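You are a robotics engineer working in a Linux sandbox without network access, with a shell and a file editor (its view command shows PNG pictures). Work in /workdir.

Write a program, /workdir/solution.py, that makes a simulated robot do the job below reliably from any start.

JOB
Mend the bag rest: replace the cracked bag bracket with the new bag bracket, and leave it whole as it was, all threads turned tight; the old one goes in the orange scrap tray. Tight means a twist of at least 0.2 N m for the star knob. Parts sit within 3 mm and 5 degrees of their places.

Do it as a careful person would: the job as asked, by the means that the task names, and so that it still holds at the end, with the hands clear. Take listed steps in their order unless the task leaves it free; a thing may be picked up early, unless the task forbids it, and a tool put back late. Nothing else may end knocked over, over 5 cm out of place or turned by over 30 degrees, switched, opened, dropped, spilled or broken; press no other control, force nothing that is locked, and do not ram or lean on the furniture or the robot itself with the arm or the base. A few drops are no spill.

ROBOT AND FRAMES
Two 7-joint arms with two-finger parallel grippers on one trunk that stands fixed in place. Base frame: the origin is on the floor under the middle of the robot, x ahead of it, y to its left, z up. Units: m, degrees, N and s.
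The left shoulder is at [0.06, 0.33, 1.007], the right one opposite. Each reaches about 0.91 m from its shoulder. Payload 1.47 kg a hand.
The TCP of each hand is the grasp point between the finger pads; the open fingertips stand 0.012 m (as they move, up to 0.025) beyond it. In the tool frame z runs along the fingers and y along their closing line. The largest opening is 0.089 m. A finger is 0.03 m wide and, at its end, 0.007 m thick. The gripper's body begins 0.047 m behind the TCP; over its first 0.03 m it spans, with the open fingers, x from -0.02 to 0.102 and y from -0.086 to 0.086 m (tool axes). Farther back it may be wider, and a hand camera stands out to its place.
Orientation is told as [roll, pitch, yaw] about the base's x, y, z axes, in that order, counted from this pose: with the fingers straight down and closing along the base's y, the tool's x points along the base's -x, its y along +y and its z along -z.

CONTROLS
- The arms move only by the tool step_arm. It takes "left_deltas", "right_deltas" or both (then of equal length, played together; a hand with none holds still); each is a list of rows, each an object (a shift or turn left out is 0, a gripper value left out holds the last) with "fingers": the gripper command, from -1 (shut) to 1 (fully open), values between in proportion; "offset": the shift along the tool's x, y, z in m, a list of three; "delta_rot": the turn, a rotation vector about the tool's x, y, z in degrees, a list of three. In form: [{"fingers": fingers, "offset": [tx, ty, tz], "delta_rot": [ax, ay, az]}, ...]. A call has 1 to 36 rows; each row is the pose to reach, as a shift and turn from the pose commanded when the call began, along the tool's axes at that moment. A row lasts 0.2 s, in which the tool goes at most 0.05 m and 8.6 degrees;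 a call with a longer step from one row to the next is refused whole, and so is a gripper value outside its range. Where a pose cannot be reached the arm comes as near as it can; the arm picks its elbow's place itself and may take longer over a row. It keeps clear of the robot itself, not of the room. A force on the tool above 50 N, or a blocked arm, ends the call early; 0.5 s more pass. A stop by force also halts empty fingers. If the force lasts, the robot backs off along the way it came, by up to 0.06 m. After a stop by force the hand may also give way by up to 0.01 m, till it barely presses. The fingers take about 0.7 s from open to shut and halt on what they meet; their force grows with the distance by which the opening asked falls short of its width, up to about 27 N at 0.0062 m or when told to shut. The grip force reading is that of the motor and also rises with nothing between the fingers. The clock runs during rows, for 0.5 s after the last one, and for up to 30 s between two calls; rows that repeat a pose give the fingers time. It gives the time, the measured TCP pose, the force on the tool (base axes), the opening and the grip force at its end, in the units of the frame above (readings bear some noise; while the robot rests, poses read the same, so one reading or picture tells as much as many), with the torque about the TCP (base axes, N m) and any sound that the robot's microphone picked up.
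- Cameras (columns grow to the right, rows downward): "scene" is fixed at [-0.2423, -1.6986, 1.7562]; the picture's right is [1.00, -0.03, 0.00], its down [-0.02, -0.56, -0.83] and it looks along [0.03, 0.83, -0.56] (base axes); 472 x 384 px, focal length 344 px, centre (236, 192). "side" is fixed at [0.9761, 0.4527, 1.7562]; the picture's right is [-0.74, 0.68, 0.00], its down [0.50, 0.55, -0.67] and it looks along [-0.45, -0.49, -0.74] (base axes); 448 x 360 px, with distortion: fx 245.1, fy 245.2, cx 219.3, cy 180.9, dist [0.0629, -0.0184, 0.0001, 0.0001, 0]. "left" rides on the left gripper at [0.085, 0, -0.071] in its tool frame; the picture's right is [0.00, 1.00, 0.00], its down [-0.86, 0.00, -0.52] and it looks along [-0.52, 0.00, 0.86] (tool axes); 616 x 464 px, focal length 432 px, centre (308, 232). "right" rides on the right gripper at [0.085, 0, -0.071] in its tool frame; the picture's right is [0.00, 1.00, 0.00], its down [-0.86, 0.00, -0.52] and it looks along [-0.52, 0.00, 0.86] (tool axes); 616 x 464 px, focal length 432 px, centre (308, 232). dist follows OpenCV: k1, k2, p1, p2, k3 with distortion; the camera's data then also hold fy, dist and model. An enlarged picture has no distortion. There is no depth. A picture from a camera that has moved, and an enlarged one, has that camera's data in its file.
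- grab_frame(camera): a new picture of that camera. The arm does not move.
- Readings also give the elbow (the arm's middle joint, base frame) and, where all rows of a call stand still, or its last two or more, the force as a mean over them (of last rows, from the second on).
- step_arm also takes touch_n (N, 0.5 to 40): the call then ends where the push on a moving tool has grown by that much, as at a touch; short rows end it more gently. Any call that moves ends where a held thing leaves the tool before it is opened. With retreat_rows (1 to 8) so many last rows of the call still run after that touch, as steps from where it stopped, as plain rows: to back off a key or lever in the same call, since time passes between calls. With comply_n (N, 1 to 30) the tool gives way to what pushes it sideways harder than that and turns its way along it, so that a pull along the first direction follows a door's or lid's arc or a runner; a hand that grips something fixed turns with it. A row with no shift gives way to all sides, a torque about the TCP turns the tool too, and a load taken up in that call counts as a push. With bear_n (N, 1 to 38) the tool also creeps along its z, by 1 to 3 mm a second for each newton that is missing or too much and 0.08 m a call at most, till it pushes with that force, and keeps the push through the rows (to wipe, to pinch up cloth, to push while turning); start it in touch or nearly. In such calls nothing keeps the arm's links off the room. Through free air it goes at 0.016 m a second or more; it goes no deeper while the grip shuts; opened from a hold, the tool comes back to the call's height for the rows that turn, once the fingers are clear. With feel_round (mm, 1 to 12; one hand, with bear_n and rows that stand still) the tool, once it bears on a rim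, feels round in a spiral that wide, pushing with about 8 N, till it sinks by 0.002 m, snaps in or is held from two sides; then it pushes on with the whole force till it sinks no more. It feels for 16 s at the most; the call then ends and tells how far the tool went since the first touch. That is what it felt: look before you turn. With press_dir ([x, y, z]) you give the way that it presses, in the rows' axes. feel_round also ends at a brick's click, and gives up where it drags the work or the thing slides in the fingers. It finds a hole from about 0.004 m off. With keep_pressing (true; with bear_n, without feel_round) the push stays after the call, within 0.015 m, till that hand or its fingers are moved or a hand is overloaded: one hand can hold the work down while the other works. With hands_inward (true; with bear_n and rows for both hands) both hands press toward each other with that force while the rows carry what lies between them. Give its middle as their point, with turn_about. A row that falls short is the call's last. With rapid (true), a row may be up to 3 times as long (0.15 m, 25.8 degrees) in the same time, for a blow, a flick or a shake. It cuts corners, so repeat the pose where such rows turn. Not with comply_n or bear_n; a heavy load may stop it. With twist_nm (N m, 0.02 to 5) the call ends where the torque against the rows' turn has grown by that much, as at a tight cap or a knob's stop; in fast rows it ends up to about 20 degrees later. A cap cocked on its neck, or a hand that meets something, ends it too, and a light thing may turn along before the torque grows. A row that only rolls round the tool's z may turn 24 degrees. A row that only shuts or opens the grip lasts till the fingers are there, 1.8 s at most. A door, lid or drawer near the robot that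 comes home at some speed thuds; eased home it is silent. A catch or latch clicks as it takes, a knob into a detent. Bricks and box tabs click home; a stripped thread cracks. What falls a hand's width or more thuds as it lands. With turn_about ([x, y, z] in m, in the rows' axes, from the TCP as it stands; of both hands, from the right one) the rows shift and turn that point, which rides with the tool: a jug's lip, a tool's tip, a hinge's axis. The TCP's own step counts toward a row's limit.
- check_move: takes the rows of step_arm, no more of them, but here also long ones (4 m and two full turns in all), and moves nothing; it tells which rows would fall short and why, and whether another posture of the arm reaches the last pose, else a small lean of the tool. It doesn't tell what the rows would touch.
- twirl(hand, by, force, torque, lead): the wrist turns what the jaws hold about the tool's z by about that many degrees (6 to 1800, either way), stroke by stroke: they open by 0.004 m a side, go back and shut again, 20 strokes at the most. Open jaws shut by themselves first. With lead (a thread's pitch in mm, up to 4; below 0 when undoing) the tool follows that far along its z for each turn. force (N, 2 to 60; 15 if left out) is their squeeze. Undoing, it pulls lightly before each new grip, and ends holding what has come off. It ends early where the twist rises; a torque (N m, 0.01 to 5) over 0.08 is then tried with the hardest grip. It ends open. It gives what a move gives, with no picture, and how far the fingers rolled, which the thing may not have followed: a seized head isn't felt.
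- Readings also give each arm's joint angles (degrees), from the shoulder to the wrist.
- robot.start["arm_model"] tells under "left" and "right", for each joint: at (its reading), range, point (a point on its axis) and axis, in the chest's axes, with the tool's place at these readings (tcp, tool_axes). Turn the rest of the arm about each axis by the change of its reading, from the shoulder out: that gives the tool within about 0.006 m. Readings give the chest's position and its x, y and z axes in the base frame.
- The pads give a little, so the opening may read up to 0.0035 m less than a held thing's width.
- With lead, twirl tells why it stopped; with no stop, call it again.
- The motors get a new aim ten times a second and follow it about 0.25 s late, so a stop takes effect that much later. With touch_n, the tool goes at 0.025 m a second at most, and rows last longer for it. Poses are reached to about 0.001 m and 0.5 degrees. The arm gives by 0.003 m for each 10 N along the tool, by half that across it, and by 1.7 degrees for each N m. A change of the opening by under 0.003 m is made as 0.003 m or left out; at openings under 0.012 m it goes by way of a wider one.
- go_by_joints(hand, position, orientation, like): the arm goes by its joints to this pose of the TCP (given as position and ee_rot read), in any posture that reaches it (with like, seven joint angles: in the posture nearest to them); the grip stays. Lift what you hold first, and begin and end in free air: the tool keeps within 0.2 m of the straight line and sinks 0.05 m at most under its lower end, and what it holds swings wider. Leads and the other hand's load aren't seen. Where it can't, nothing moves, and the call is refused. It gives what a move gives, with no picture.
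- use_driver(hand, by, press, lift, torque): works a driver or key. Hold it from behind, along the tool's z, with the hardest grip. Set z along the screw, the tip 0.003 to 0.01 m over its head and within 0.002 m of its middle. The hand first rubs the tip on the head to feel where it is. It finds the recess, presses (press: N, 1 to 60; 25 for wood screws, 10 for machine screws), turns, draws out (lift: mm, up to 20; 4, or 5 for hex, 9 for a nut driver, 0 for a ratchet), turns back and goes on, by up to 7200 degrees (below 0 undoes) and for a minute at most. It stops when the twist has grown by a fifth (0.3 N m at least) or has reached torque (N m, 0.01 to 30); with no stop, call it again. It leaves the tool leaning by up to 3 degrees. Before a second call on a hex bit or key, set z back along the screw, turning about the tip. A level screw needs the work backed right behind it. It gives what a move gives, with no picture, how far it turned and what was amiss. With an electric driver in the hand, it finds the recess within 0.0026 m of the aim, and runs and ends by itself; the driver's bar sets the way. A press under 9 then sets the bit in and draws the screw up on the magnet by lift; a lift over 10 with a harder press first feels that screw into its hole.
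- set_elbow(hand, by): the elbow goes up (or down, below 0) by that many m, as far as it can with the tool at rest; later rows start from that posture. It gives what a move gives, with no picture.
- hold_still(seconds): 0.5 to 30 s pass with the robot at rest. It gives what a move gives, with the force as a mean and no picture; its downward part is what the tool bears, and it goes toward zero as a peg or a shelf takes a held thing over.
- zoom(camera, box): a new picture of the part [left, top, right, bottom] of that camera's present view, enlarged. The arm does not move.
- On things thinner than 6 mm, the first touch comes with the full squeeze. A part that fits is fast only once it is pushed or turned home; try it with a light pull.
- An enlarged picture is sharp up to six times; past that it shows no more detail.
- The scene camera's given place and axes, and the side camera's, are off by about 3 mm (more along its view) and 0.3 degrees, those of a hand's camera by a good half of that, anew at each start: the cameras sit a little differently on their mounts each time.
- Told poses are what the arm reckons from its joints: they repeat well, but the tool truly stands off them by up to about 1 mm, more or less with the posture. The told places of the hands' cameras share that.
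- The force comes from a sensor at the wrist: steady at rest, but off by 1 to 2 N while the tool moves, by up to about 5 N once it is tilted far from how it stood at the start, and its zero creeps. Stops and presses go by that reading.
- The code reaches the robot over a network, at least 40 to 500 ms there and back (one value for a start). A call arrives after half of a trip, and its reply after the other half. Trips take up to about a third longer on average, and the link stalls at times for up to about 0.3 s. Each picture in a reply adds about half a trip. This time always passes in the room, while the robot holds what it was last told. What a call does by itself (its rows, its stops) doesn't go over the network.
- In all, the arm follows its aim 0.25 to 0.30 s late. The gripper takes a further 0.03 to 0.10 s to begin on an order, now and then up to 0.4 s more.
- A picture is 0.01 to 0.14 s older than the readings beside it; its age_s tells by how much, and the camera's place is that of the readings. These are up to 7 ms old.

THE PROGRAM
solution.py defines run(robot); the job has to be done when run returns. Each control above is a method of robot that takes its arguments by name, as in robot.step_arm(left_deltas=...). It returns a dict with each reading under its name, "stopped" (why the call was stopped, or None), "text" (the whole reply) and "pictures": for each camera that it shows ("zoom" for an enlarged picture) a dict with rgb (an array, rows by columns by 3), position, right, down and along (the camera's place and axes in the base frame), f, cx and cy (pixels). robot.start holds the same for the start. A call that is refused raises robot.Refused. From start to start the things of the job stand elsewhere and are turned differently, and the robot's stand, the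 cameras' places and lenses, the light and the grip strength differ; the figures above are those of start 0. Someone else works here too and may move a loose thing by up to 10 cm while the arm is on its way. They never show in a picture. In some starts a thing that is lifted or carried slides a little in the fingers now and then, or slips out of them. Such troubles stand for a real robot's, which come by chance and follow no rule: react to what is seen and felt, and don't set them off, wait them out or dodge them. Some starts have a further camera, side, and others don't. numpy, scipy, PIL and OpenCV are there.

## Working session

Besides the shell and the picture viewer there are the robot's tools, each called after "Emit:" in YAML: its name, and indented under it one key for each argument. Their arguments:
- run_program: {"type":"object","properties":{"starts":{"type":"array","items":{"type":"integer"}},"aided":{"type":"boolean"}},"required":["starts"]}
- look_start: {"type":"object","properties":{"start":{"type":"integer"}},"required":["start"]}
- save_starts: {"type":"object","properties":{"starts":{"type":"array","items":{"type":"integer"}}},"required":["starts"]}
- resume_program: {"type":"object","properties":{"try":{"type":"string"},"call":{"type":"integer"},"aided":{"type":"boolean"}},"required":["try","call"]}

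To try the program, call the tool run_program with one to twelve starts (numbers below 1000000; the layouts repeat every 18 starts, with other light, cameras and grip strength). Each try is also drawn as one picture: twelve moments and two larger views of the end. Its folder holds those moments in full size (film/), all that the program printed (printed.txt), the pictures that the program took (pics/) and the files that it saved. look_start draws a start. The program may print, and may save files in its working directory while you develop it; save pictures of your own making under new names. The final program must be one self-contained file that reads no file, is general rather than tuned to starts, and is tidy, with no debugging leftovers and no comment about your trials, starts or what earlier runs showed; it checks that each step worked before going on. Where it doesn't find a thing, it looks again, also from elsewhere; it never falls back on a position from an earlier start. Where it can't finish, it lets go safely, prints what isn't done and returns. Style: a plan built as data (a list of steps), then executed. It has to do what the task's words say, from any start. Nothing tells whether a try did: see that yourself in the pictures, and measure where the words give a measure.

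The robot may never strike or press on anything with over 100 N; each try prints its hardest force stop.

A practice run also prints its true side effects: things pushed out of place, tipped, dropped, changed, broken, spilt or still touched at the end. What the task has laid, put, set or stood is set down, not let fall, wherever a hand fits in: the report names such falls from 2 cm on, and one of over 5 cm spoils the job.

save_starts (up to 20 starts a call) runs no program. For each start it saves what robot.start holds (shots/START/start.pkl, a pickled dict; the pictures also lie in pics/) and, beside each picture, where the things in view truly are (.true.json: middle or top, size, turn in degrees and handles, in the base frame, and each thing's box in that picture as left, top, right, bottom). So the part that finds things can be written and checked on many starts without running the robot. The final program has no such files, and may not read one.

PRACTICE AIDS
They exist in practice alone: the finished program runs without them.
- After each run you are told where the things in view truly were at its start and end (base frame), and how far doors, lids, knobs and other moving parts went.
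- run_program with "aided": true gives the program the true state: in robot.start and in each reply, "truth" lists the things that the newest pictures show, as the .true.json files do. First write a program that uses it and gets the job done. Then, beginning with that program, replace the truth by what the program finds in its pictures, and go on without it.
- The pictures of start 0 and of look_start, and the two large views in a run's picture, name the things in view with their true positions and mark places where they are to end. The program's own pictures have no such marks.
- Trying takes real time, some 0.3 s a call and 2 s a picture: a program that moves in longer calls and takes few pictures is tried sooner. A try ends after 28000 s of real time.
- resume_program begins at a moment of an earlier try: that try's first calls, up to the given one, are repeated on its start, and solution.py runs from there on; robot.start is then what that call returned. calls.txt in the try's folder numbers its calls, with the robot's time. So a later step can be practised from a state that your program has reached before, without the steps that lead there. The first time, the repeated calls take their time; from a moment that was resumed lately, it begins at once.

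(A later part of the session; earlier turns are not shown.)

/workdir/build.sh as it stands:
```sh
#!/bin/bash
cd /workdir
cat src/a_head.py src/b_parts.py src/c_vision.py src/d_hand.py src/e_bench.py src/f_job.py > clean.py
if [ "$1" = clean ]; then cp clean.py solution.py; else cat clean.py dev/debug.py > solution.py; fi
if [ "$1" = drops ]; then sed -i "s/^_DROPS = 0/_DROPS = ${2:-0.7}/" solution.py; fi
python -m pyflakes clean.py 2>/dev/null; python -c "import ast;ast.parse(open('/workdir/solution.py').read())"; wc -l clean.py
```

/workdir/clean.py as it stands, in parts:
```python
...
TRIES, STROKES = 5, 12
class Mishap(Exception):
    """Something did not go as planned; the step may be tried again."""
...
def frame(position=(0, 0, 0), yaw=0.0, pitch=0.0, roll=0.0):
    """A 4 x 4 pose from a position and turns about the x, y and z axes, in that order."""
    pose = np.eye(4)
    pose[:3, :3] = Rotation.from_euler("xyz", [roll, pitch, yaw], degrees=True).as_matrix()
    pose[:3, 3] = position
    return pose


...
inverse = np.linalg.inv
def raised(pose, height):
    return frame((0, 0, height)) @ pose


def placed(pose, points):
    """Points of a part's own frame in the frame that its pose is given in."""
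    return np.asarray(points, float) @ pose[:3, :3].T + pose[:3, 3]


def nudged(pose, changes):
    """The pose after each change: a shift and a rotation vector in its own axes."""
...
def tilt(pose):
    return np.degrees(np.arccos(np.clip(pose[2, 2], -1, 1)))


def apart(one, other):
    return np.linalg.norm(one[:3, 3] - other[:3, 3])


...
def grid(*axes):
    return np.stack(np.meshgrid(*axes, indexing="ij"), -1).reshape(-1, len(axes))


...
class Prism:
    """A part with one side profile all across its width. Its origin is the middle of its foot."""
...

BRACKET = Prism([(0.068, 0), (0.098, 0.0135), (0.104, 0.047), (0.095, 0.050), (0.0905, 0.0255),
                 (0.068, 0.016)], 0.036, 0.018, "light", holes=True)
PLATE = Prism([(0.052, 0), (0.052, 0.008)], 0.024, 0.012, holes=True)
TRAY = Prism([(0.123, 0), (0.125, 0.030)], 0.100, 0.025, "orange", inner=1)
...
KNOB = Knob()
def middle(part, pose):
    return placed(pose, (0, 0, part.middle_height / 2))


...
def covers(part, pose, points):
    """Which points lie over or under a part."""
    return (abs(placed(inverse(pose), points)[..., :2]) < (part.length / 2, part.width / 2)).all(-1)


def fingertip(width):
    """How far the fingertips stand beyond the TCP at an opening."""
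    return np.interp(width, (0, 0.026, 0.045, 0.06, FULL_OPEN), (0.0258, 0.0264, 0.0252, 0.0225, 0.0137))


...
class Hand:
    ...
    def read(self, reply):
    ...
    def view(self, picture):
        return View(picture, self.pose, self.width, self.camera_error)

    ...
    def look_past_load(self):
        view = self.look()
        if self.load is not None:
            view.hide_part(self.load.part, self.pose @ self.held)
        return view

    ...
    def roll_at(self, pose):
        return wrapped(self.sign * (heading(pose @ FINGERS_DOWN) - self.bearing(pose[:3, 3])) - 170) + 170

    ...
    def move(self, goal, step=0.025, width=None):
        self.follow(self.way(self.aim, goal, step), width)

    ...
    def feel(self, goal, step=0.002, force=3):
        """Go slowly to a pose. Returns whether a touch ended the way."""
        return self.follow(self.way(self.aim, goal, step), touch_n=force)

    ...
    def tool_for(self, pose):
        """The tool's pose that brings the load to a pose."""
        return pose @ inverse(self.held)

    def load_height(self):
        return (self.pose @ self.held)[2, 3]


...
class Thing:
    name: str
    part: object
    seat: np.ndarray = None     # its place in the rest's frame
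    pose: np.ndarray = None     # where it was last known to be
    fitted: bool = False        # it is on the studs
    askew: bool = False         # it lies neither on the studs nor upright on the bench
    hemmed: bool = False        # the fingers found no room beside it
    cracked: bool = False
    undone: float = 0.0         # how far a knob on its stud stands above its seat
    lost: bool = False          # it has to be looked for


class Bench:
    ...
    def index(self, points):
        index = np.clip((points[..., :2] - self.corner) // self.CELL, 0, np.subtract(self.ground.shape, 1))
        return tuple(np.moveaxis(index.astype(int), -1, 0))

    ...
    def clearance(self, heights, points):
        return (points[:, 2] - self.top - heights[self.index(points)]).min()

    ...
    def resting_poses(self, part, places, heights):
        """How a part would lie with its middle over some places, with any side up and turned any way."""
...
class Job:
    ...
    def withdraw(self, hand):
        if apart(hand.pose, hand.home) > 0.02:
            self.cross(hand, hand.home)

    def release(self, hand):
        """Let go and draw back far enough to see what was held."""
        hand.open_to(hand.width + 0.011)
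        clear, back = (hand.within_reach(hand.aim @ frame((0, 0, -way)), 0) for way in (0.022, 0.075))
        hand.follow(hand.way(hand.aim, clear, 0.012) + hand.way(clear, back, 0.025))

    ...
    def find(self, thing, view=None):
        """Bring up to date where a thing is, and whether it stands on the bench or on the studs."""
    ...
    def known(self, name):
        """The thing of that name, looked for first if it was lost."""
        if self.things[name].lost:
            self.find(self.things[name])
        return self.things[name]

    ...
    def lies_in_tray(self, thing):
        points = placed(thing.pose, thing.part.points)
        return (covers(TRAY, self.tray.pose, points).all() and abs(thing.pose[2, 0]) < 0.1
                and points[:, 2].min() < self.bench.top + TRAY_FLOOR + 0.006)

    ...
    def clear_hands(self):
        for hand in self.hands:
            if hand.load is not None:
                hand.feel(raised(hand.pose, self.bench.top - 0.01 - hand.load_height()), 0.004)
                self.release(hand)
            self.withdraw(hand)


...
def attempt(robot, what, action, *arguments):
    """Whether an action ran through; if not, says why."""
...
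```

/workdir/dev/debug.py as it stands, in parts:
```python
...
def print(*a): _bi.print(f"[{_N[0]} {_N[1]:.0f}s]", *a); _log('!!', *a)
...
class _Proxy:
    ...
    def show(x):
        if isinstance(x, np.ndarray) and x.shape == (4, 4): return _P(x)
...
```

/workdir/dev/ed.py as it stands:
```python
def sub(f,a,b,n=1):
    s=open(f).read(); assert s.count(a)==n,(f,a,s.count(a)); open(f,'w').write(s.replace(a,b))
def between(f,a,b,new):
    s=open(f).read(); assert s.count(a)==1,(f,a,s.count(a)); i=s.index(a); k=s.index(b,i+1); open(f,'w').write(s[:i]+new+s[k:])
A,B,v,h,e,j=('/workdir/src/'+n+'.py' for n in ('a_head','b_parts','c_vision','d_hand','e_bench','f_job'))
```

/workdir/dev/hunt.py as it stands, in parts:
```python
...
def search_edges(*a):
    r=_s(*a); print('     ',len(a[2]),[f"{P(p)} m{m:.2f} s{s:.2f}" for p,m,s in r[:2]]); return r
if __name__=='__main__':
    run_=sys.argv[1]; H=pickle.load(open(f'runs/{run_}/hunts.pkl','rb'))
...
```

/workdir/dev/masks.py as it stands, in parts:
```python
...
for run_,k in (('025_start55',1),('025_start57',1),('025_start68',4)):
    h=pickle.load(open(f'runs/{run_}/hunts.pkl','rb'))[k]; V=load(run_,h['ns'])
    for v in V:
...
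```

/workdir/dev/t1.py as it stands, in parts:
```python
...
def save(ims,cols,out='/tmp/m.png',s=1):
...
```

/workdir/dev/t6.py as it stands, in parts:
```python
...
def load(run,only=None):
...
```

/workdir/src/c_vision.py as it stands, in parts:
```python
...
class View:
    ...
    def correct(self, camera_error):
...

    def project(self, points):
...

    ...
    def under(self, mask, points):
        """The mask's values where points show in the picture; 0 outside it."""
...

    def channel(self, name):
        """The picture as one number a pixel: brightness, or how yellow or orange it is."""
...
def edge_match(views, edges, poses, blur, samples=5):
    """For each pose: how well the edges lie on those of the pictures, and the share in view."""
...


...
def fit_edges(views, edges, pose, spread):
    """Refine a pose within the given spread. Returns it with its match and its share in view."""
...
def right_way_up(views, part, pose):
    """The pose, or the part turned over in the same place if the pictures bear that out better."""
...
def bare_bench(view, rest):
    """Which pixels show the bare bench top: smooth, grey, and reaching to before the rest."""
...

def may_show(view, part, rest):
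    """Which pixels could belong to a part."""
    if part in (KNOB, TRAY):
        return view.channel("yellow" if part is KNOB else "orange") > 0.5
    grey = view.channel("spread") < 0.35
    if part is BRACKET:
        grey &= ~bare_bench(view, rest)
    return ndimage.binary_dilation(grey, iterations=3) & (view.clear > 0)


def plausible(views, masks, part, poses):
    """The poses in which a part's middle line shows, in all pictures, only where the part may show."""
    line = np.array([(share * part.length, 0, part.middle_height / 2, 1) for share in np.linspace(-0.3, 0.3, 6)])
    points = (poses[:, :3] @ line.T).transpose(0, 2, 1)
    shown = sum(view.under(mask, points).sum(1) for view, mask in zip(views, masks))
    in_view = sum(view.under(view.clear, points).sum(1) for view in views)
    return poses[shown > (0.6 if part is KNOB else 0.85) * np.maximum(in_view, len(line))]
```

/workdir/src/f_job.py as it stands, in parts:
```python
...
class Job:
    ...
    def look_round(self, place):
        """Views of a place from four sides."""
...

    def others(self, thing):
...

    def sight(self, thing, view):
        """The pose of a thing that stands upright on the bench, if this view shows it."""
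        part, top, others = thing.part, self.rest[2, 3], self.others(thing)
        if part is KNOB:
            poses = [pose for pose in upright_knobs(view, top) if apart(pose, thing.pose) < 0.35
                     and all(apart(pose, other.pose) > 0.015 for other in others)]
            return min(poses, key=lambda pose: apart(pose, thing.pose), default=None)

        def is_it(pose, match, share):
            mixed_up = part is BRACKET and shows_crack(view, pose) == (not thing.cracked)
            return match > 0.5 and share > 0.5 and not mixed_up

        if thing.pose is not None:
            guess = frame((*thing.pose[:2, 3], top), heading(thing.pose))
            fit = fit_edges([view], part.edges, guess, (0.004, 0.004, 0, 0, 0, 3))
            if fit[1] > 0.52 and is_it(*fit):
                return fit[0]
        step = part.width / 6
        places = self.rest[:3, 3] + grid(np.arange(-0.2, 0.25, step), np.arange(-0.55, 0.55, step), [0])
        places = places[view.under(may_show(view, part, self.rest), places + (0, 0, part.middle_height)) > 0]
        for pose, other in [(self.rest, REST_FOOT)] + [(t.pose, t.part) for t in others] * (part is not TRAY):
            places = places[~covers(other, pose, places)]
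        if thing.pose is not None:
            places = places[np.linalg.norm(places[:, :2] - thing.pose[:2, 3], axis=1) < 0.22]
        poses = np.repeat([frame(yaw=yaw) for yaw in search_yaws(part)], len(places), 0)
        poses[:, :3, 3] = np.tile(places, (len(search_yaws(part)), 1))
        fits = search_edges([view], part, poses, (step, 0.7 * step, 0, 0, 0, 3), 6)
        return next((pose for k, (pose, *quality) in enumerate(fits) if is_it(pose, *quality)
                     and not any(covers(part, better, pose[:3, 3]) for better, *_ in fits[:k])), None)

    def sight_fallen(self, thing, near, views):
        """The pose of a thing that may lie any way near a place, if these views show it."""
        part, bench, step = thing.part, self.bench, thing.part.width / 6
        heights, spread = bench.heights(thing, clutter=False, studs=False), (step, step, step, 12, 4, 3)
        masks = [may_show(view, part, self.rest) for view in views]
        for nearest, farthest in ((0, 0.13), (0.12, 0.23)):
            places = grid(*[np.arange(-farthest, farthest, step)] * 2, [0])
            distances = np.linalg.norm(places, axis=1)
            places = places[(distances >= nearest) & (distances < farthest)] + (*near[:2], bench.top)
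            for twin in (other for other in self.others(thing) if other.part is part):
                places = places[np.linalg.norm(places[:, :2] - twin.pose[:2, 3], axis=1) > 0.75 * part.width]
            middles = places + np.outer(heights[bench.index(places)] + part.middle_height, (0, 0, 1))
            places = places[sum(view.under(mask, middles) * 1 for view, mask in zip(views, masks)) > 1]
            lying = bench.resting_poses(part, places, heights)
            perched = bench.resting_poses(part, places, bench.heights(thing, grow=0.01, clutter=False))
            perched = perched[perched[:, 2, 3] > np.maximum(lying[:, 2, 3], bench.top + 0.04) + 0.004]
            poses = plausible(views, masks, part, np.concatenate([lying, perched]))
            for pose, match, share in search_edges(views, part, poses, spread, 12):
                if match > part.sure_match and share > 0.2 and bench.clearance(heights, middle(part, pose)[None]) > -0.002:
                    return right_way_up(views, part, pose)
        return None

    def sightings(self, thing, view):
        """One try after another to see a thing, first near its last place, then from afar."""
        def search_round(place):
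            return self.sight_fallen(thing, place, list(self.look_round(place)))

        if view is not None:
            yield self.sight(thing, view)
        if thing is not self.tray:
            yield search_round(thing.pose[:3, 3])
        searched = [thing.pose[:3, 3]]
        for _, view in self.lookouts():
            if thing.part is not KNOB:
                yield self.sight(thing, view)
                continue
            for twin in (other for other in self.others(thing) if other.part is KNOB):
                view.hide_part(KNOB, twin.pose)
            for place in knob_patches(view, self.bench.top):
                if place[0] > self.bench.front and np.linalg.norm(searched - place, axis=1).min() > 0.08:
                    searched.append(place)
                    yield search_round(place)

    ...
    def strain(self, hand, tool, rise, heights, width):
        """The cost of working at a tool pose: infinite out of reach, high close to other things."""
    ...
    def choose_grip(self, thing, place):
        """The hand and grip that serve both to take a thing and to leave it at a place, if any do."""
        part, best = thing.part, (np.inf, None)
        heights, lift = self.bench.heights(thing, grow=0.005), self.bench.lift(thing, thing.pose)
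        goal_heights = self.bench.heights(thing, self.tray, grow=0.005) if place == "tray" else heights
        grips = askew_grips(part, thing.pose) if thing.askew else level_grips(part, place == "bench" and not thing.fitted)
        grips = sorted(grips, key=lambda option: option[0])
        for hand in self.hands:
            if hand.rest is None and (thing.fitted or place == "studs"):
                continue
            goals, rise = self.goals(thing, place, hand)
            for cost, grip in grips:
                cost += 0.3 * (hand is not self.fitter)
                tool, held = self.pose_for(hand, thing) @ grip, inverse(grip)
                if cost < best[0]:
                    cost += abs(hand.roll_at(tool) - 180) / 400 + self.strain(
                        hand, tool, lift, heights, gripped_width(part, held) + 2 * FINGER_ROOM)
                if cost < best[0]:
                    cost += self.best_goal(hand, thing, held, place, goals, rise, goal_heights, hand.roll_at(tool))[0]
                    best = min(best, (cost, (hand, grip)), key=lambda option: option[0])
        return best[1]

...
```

View /tmp/m.png

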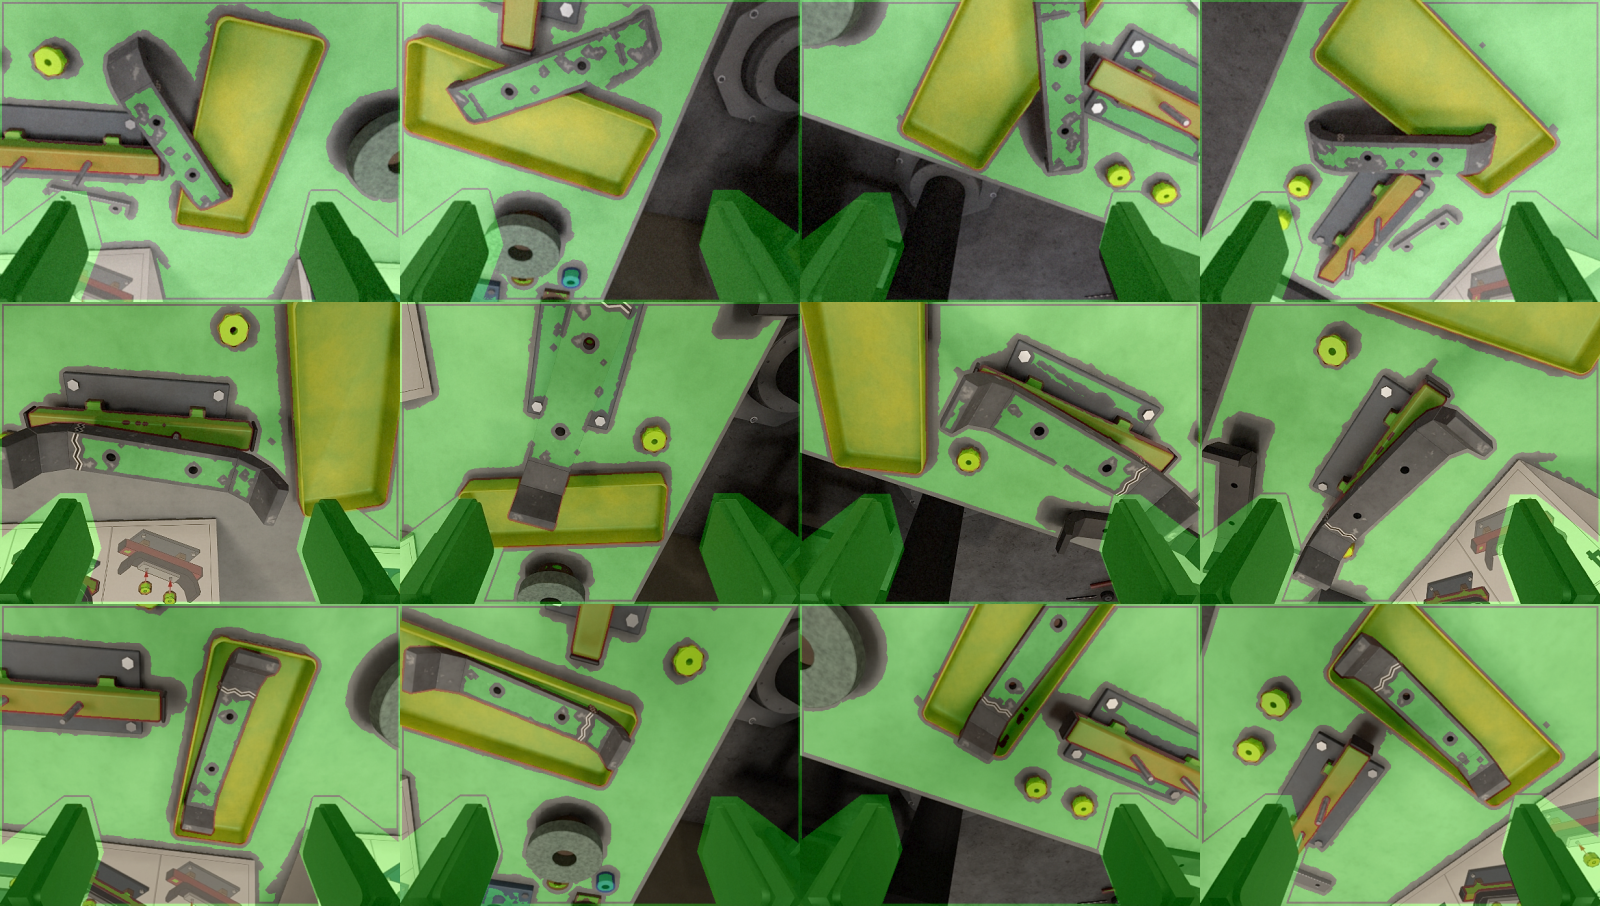

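```bash
cd /workdir && cat > /tmp/e3.py <<'EOF'
exec(open('/workdir/dev/ed.py').read())
between(v,'def may_show(view, part, rest):','def plausible(','''def may_show(view, part):
    """Which pixels have a part's colour."""
    if part in (KNOB, TRAY):
        return view.channel("yellow" if part is KNOB else "orange") > 0.5
    return ndimage.binary_dilation(view.channel("spread") < 0.35, iterations=3) & (view.clear > 0)


''')
sub(v,'def plausible(views, masks, part, poses):','def plausible(views, part, poses):')
sub(v,'''shows, in all pictures, only where the part may show."""''','''has the part's colour in all the pictures."""''')
sub(v,'''    shown = sum(view.under(mask, points).sum(1) for view, mask in zip(views, masks))''','''    shown = sum(view.under(may_show(view, part), points).sum(1) for view in views)''')
sub(j,'''        places = places[view.under(may_show(view, part, self.rest), places + (0, 0, part.middle_height)) > 0]
''','''        mask = may_show(view, part)
        if part is BRACKET and not thing.cracked:
            mask &= ndimage.binary_dilation(~bare_bench(view, self.rest), iterations=3)
        places = places[view.under(mask, places + (0, 0, part.middle_height)) > 0]
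''')
between(j,'    def sight_fallen(self, thing, near, views):','    def sightings(self','''    def sight_fallen(self, thing, near, views):
        """The pose of a thing that may lie any way near a place, if these views show it."""
        part, bench, step = thing.part, self.bench, thing.part.width / 6
        heights = bench.heights(thing, clutter=False, studs=False)
        places = grid(*[np.arange(-0.14, 0.14, step)] * 2, [0])
        places = places[np.linalg.norm(places, axis=1) < 0.14] + (*near[:2], bench.top)
        places = places[places[:, 0] > bench.front + 0.01]
        for twin in (other for other in self.others(thing) if other.part is part):
            places = places[np.linalg.norm(places[:, :2] - twin.pose[:2, 3], axis=1) > 0.75 * part.width]
        middles = places + np.outer(heights[bench.index(places)] + part.middle_height, (0, 0, 1))
        places = places[sum(view.under(may_show(view, part), middles) * 1 for view in views) > 1]
        lying = bench.resting_poses(part, places, heights)
        perched = bench.resting_poses(part, places, bench.heights(thing, grow=0.01, clutter=False))
        perched = perched[perched[:, 2, 3] > np.maximum(lying[:, 2, 3], bench.top + 0.04) + 0.004]
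        poses = plausible(views, part, np.concatenate([lying, perched]))
        for pose, match, share in search_edges(views, part, poses, (step, step, step, 12, 4, 3), 14):
            if match > part.sure_match and share > 0.5 and bench.clearance(heights, middle(part, pose)[None]) > -0.002:
                return right_way_up(views, part, pose)
        return None

''')
EOF
python /tmp/e3.py && ./build.sh; export OMP_NUM_THREADS=1
(timeout 250 python dev/hunt.py 025_start55 0 1; timeout 300 python dev/hunt.py 025_start60 1 2;  timeout 200 python dev/hunt.py 025_start54 1 ;  timeout 200 python dev/hunt.py 025_start62 2 ) > /tmp/a.txt 2>&1 &
(timeout 280 python dev/hunt.py 025_start57 1; timeout 280 python dev/hunt.py 025_start68 4 5 6;  timeout 200 python dev/hunt.py 022_start36 2 3 ) > /tmp/b.txt 2>&1; wait; cat /tmp/a.txt /tmp/b.txt | cut -c1-220
```

```text
1535 clean.py
      310948 ['(0.8174,-0.1133,0.7405 y77.7 t2.8) m0.62 s0.88', '(0.8174,-0.1133,0.7406 y77.7 t2.9) m0.62 s0.88']
0 91 clamp plate (0.8174,-0.1133,0.7405 y77.7 t2.8) was (0.8174,-0.1133,0.7405 y77.7 t2.8) truth [([0.818, -0.113, 0.744], -102, 180)] 35s way [0.015 0.    0.   ]
      123122 ['(0.6922,-0.0943,0.7918 y89.7 t61.1) m0.34 s0.71', '(0.7007,0.0020,0.7933 y32.5 t177.4) m0.29 s0.96']
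1 119 cracked bracket None was None truth [([0.702, 0.002, 0.767], -147, 179)] 32s way 
      190328 ['(0.7359,0.1824,0.7566 y-179.8 t11.9) m0.54 s0.99', '(0.7325,0.1822,0.7730 y0.1 t167.7) m0.44 s0.98']
1 145 cracked bracket (0.7362,0.1825,0.7566 y-179.8 t12.3) was None truth [([0.728, 0.183, 0.783], 0, 12)] 42s way [0. 0. 0.]
      190338 ['(0.7359,0.1825,0.7566 y-179.8 t12.1) m0.54 s0.99', '(0.7325,0.1822,0.7727 y0.1 t167.6) m0.44 s0.97']
2 189 cracked bracket (0.7362,0.1825,0.7566 y-179.7 t12.4) was None truth [([0.728, 0.183, 0.783], 0, 12)] 43s way [0. 0. 0.]
      301209 ['(0.6757,-0.1792,0.7383 y12.4 t0.4) m0.66 s0.94', '(0.6757,-0.1792,0.7383 y12.4 t0.4) m0.66 s0.94']
1 155 new bracket (0.6757,-0.1792,0.7383 y12.4 t0.4) was (0.6756,-0.1793,0.7384 y12.4 t0.5) truth [([0.675, -0.178, 0.765], 13, 0)] 57s way [ 0.029 -0.008  0.   ]
      275549 ['(0.6769,-0.3104,0.7794 y168.9 t104.4) m0.28 s0.90', '(0.6793,-0.3130,0.7865 y167.7 t104.0) m0.28 s0.87']
2 143 cracked bracket None was None truth [([0.394, 0.159, 0.018], 112, 90)] 51s way 
      331933 ['(0.6798,-0.0046,0.8190 y83.9 t0.4) m0.57 s0.90', '(0.6799,-0.0046,0.8189 y83.9 t0.3) m0.57 s0.90']
1 158 cracked bracket (0.6798,-0.0046,0.8190 y83.9 t0.4) was (0.6798,-0.0053,0.8348 y83.9 t179.8) truth [([0.679, -0.007, 0.845], -96, 0)] 53s way [0.039 0.022 0.   ]
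      154456 ['(0.7225,0.0462,0.7458 y169.4 t1.1) m0.55 s0.92', '(0.7226,0.0462,0.7458 y169.3 t1.0) m0.55 s0.92']
4 193 cracked bracket (0.7225,0.0462,0.7459 y169.4 t1.1) was None truth [([0.724, 0.047, 0.769], 170, 0)] 39s way [-0.023 -0.039  0.   ]
      149074 ['(0.7219,0.0430,0.7461 y168.9 t1.1) m0.55 s0.94', '(0.7217,0.0430,0.7463 y168.9 t1.2) m0.55 s0.94']
5 215 cracked bracket (0.7221,0.0430,0.7459 y168.9 t1.5) was None truth [([0.723, 0.043, 0.769], 169, 0)] 38s way [-0.023 -0.039  0.   ]
      148451 ['(0.7236,0.0426,0.7459 y169.0 t1.2) m0.55 s0.94', '(0.7235,0.0426,0.7459 y169.0 t1.2) m0.55 s0.94']
6 234 cracked bracket (0.7235,0.0426,0.7458 y169.0 t1.3) was None truth [([0.725, 0.043, 0.769], 169, 0)] 39s way [-0.023 -0.039  0.   ]
      174716 ['(0.6775,0.1193,0.7815 y135.3 t0.2) m0.51 s0.95', '(0.6774,0.1193,0.7976 y135.3 t179.6) m0.39 s0.97']
2 139 cracked bracket (0.6773,0.1193,0.7815 y135.4 t0.9) was (0.6776,0.1192,0.7814 y135.4 t0.5) truth [([0.678, 0.119, 0.807], -44, 0)] 38s way [0.045 0.    0.   ]
      290601 ['(0.6854,-0.1240,0.7422 y7.0 t13.4) m0.66 s0.93', '(0.6858,-0.1275,0.7581 y7.0 t171.9) m0.47 s0.94']
3 179 new bracket (0.6854,-0.1240,0.7422 y7.0 t13.4) was (0.6854,-0.1240,0.7422 y7.0 t13.4) truth [([0.685, -0.129, 0.768], 7, 13)] 56s way [ 0.032 -0.032  0.   ]
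```

```bash
cd /workdir && cat > dev/prof.py <<'EOF'
exec(open('dev/hunt.py').read().split("if __name__")[0])
from scipy.optimize import minimize
h=pickle.load(open('runs/025_start55/hunts.pkl','rb'))[1]; V=load('025_start55',h['ns'])
pose0=frame((0.7001,0.003,0.7936),33.5,0,180); pose0,_,_=fit_edges(V,BRACKET.edges,pose0,(0.006,0.006,0.006,8,4,3))
rng=np.random.default_rng(1)
sp=np.array([.002]*3+[2,1,1]+[.002]*3+[.2]*3)
def score(u,blur):
    x=u*sp
    for v in V: v.correct(x[6:])
    return edge_match(V,BRACKET.edges,nudged(pose0,x[:6]),blur)[0][0]
best=np.zeros(12); C=np.eye(12)
for it in range(30):
    U=rng.multivariate_normal(best,C,80); s=np.array([score(u,max(0.0004,0.002*0.8**it))-0.001*u@u for u in U]); E=U[np.argsort(-s)[:16]]
    st=E-best; best=E[:8].mean(0); C=0.5*C+0.55*st.T@st/16+1e-4*np.eye(12)
print(score(best,0.0004),np.round(best*sp*np.array([1e3]*3+[1]*3+[1e3]*3+[1]*3),2))
pose=nudged(pose0,(best*sp)[:6])[0]; ims=[]
for v in V:
    im=(255*(v.raw/255.)**0.7).astype(np.uint8); im=cv2.resize(im,None,fx=3,fy=3,interpolation=cv2.INTER_CUBIC)
    for a,b in (v.project(placed(pose,BRACKET.edges.ends))+0.33)*3: cv2.line(im,tuple(a.round().astype(int)),tuple(b.round().astype(int)),(0,255,0),1)
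    for end in (-1,1):
        c=(v.project(placed(pose,(end*0.088,0,0.02)))*3).astype(int); c=np.clip(c,190,np.array(im.shape[1::-1])-190)
        ims.append(im[c[1]-190:c[1]+190,c[0]-190:c[0]+190])
save(ims,4)
EOF
OMP_NUM_THREADS=1 timeout 400 python dev/prof.py
```

```text
0.48923914438098143 [ 0.66  0.38  1.16  1.14 -1.13 -0.24  2.47 -0.8  -1.44 -0.05  0.01 -0.02]
```

View /tmp/m.png

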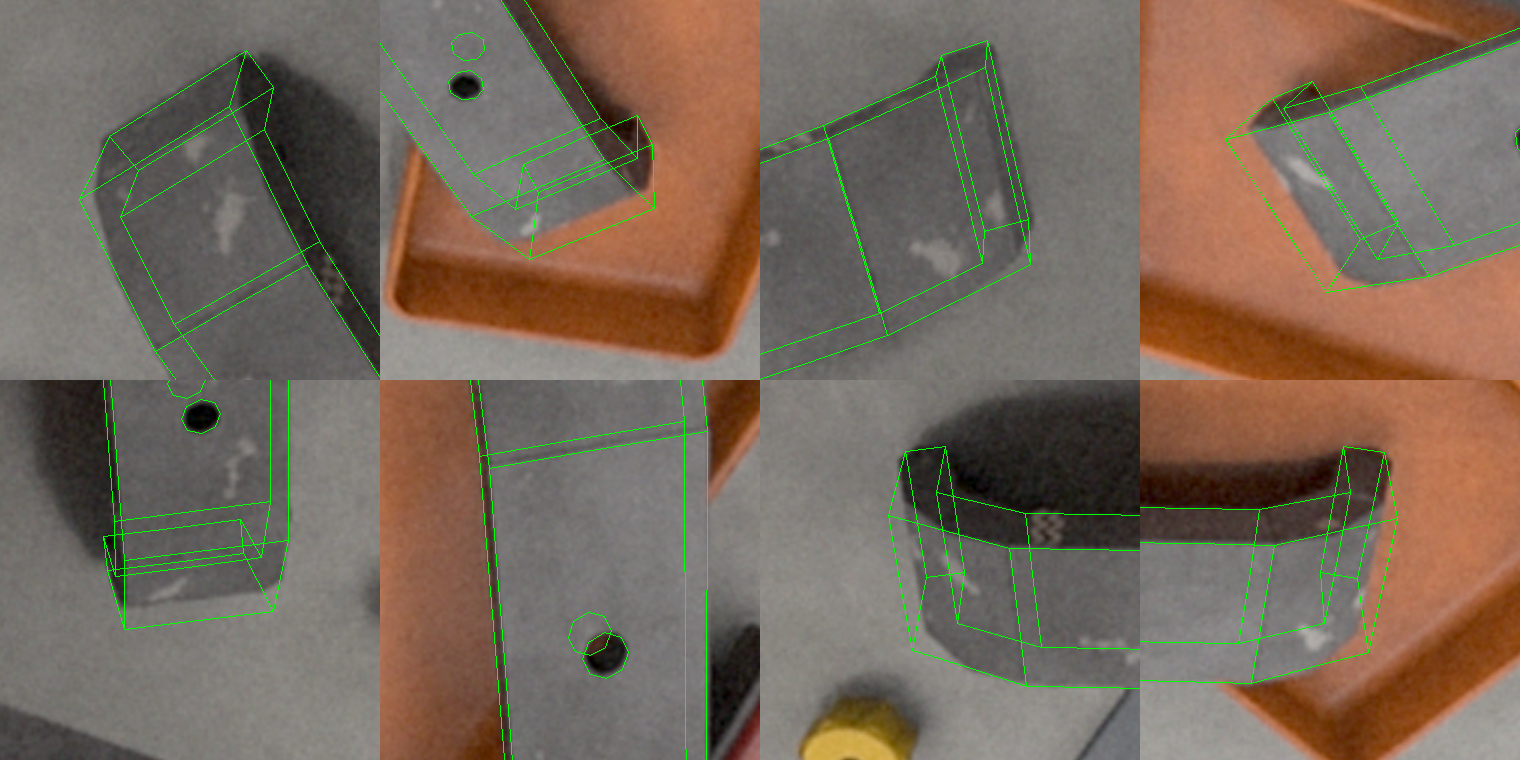

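```bash
cd /workdir && cat > dev/prof2.py <<'EOF'
exec(open('dev/prof.py').read().split("pose=nudged(pose0")[0])
score(best,0.0004); sets=[[V,nudged(pose0,(best*sp)[:6])[0]]]
for run_,k,p in (('025_start60',1,frame((0.7362,0.1825,0.7566),0.2,-12.3)),('025_start57',1,frame((0.6798,-0.0046,0.819),83.9)),('025_start54',1,frame((0.6757,-0.1792,0.7383),12.4)),('022_start36',2,frame((0.6773,0.1193,0.7815),135.4))):
    h=pickle.load(open(f'runs/{run_}/hunts.pkl','rb'))[k]; W=load(run_,h['ns']); f=fit_edges(W,BRACKET.edges,p,(0.002,0.002,0.002,2,2,1)); sets.append([W,f[0]]); print(f[1])
base=np.array([(0.068,0),(0.092,0.0105),(0.099,0.022),(0.104,0.047),(0.095,0.050),(0.0905,0.0255),(0.068,0.016)])
class Q(Prism):
    pass
import types
_grid=grid
def mk(u):
    global grid
    d=u.reshape(-1,2)*0.002; d[0,1]=d[-1,1]=0; grid=lambda *a: []
    p=Prism(base+d,0.036,0.018,"light",holes=True); grid=_grid; return p
def sc(u,blur):
    e=mk(u).edges; return [edge_match(W,e,p[None],blur)[0][0] for W,p in sets]
b=np.zeros(14); C=np.eye(14); wt=np.array([2,1,1,1,1])/6
for it in range(26):
    U=rng.multivariate_normal(b,C,60); s=np.array([wt@sc(u,max(0.0004,0.0015*0.85**it))-0.0005*u@u for u in U]); E=U[np.argsort(-s)[:12]]
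    st=E-b; b=E[:6].mean(0); C=0.6*C+0.45*st.T@st/12+1e-4*np.eye(14)
    if it%6==5:
        for S in sets: S[1]=fit_edges(S[0],mk(b).edges,S[1],(0.001,0.001,0.001,1,1,.5))[0]
print(np.round(base+b.reshape(-1,2)*0.002,4).tolist(),np.round(sc(b,0.0004),2))
ims=[]; e=mk(b).edges
for W,pose in sets[:3]:
  for v in W:
    im=(255*(v.raw/255.)**0.7).astype(np.uint8); im=cv2.resize(im,None,fx=3,fy=3,interpolation=cv2.INTER_CUBIC)
    for a,c in (v.project(placed(pose,e.ends))+0.33)*3: cv2.line(im,tuple(a.round().astype(int)),tuple(c.round().astype(int)),(0,255,0),1)
    c=(v.project(placed(pose,(-0.088,0,0.02)))*3).astype(int); c=np.clip(c,190,np.array(im.shape[1::-1])-190)
    ims.append(im[c[1]-190:c[1]+190,c[0]-190:c[0]+190])
save(ims,4)
EOF
OMP_NUM_THREADS=1 timeout 500 python dev/prof2.py
```

```text
0.48923914438098143 [ 0.66  0.38  1.16  1.14 -1.13 -0.24  2.47 -0.8  -1.44 -0.05  0.01 -0.02]
0.5440428777840245
0.5726130871151657
0.6623561174543499
0.5079835479327945
[[0.0675, -0.0008], [0.0907, 0.0125], [0.0975, 0.0229], [0.104, 0.0466], [0.0943, 0.0495], [0.0855, 0.0264], [0.0672, 0.0151]] [0.57 0.59 0.63 0.7  0.57]
```

View /tmp/m.png

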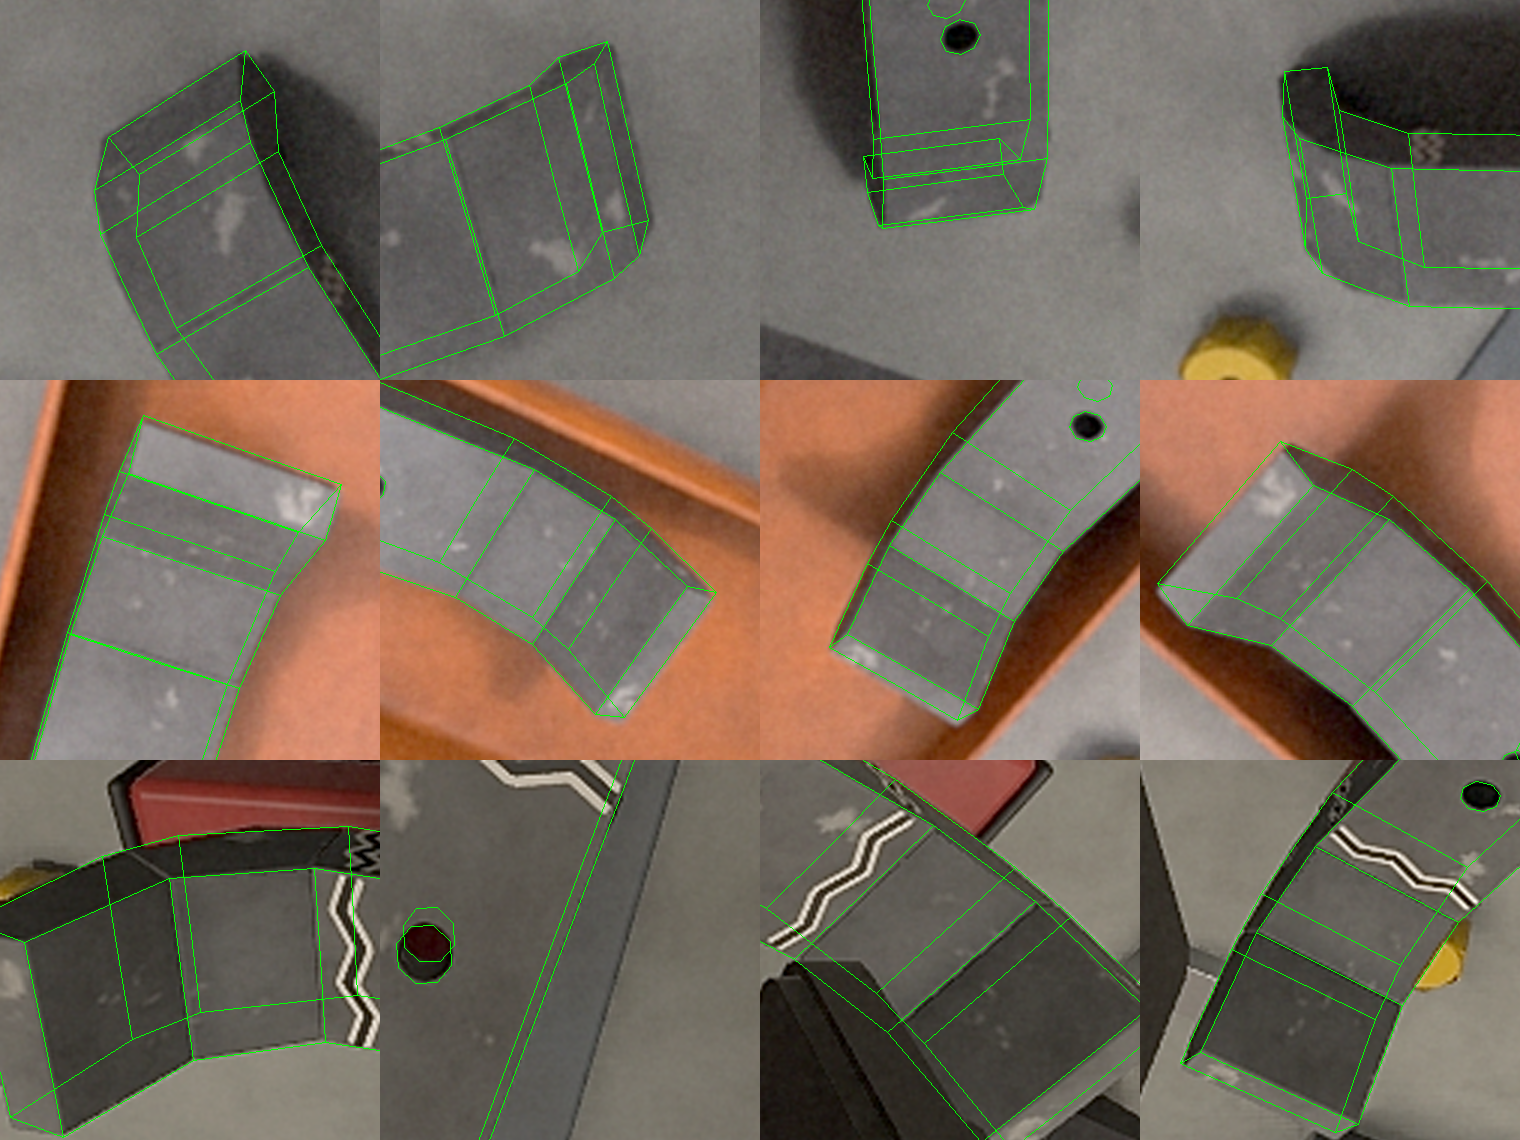

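```bash
cd /workdir && cat > /tmp/e4.py <<'EOF'
exec(open('/workdir/dev/ed.py').read())
between(B,'BRACKET = Prism(','PLATE = Prism','''BRACKET = Prism([(0.0675, 0), (0.0907, 0.0125), (0.0975, 0.023), (0.104, 0.047), (0.0945, 0.0497),
                 (0.0855, 0.0264), (0.0672, 0.016)], 0.036, 0.018, "light", holes=True)
''')
sub(e,'''    hemmed: bool = False        # the fingers found no room beside it
''','''    balks: tuple = ()           # the tool's poses that the fingers could not reach round it
''')
sub(j,'''        if thing is not self.tray:
            yield search_round(thing.pose[:3, 3])
''','''        if thing is self.tray:
            yield from (self.sight(thing, view) for view in self.look_round(thing.pose[:3, 3]))
        else:
            yield search_round(thing.pose[:3, 3])
''')
sub(j,'''                    cost += abs(hand.roll_at(tool) - 180) / 400 + self.strain(
''','''                    cost += 2 * sum(apart(tool, balk) < 0.02 and abs(tool[:3, 1] @ balk[:3, 1]) > 0.97
                                    for balk in thing.balks[1:] + thing.balks[:thing.askew])
                    cost += abs(hand.roll_at(tool) - 180) / 400 + self.strain(
''')
EOF
grep -n "hemmed" src/*.py
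```

```text
src/e_bench.py:11:    hemmed: bool = False        # the fingers found no room beside it
src/f_job.py:350:        if thing.hemmed and not thing.fitted and not thing.askew:
src/f_job.py:394:            thing.hemmed = hand.feel(goal, 0.004, 4)
src/f_job.py:395:            if thing.hemmed:
```

```bash
cd /workdir && python - <<'EOF'
s=open('/tmp/e4.py').read().replace('''2 * sum(apart(tool, balk) < 0.02 and abs(tool[:3, 1] @ balk[:3, 1]) > 0.97
                                    for balk in thing.balks[1:] + thing.balks[:thing.askew])''','''2 * sum(apart(tool, b) < 0.015 and abs(tool[:3, 1] @ b[:3, 1]) > 0.94 for b in thing.balks)''')
open('/tmp/e4.py','w').write(s)
EOF
cat >> /tmp/e4.py <<'EOF'
sub(j,'''        if thing.hemmed and not thing.fitted and not thing.askew:
''','''        if len(thing.balks) >= (2 if thing.askew else 1) and not thing.fitted and not self.over_tray(thing.pose):
''')
sub(j,'''        top = placed(thing.pose, (0, 0, thing.part.middle_height + fingertip(0)))
''','''        centre, points = middle(thing.part, thing.pose), placed(thing.pose, thing.part.points)
        top = (*centre[:2], points[np.hypot(*(points - centre)[:, :2].T) < 0.015, 2].max() + fingertip(0))
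''')
sub(j,'''            thing.hemmed = hand.feel(goal, 0.004, 4)
            if thing.hemmed:
''','''            if hand.feel(goal, 0.004, 4):
                thing.balks += (tool,)
''')
sub(j,'''        hand.load, hand.held, thing.lost = thing, inverse(hand.pose) @ pose, False
''','''        hand.load, hand.held, thing.lost, thing.balks = thing, inverse(hand.pose) @ pose, False, ()
''')
sub(j,'''        elif tilt(pose) < 12 and apart(pose, level) < 0.003 and (
                thing is self.tray or not covers(TRAY, self.tray.pose, pose[:3, 3])):
''','''        elif thing is self.tray or tilt(pose) < 12 and apart(pose, level) < 0.003 and not self.over_tray(pose):
''')
sub(j,'''    def is_seated(self, thing, pose):''','''    def over_tray(self, pose):
        return covers(TRAY, self.tray.pose, pose[:3, 3])

    def is_seated(self, thing, pose):''')
sub(j,'''raised(goal, -0.012))):
            hand.move(hand.tool_for(raised(goal, 0.02)))''','''raised(goal, -0.03))):
            hand.move(hand.tool_for(raised(goal, 0.02)))''')
sub(j,'''        points = placed(thing.pose, thing.part.points)
        return (covers(TRAY''','''        points = placed(thing.pose, thing.part.points * (0.94, 0.8, 1))
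        return (covers(TRAY''')
sub(j,'''        thing = self.known(name)
        if self.lies_in_tray(thing) and''','''        tray, thing = self.known(self.tray.name), self.known(name)
        if self.lies_in_tray(thing) and''')
between(j,'            seen, match, share = fit_edges(\n','        else:\n            raise Mishap("the tray does not','''            seen, match, share = fit_edges([hand.look_past_load()], TRAY.edges, tray.pose, (0.001, 0.003, 0, 0, 0, 1.5))
            if match > 0.45 and share > 0.1 and apart(seen, tray.pose) < 0.005:
                goal, tray.pose = seen @ inverse(tray.pose) @ goal, seen
                break
            self.find(tray)
''')
between(j,'    def clear_hands(self):','\n\nPLAN = [','''    def clear_hands(self):
        """Withdraw both hands; a load that can be brought nowhere is let down where it is."""
        for hand in self.hands:
            thing = hand.load
            if thing is not None and hand.feel(raised(hand.pose, self.bench.top - 0.01 - hand.load_height()), 0.004):
                thing.pose, thing.lost = hand.pose @ hand.held, True
                self.release(hand)
            self.withdraw(hand)
''')
sub(j,'''            any(attempt(robot, "let go safely", job.recover) for _ in range(TRIES))
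''','''            any(attempt(robot, "let go safely", action) for action in [job.recover] * 3 + [job.clear_hands])
''')
sub(A,'TRIES, STROKES = 5, 12','TRIES, STROKES = 6, 12')
EOF
python /tmp/e4.py && ./build.sh && sed -n '/^def run/,$p' clean.py
```

```text
1542 clean.py
def run(robot):
    job = Job(robot)
    for number, (what, action, *arguments) in enumerate(PLAN):
        for _ in range(TRIES):
            if attempt(robot, what, action, job, *arguments):
                break
            any(attempt(robot, "let go safely", action) for action in [job.recover] * 3 + [job.clear_hands])
        else:
            print("Not done:", "; ".join(step[0] for step in PLAN[number:]))
            break
    else:
        print("Done: the new bracket is fitted, both knobs are tight and the cracked bracket is in the tray.")
    any(attempt(robot, "clear the hands", job.clear_hands) for _ in range(TRIES))
```

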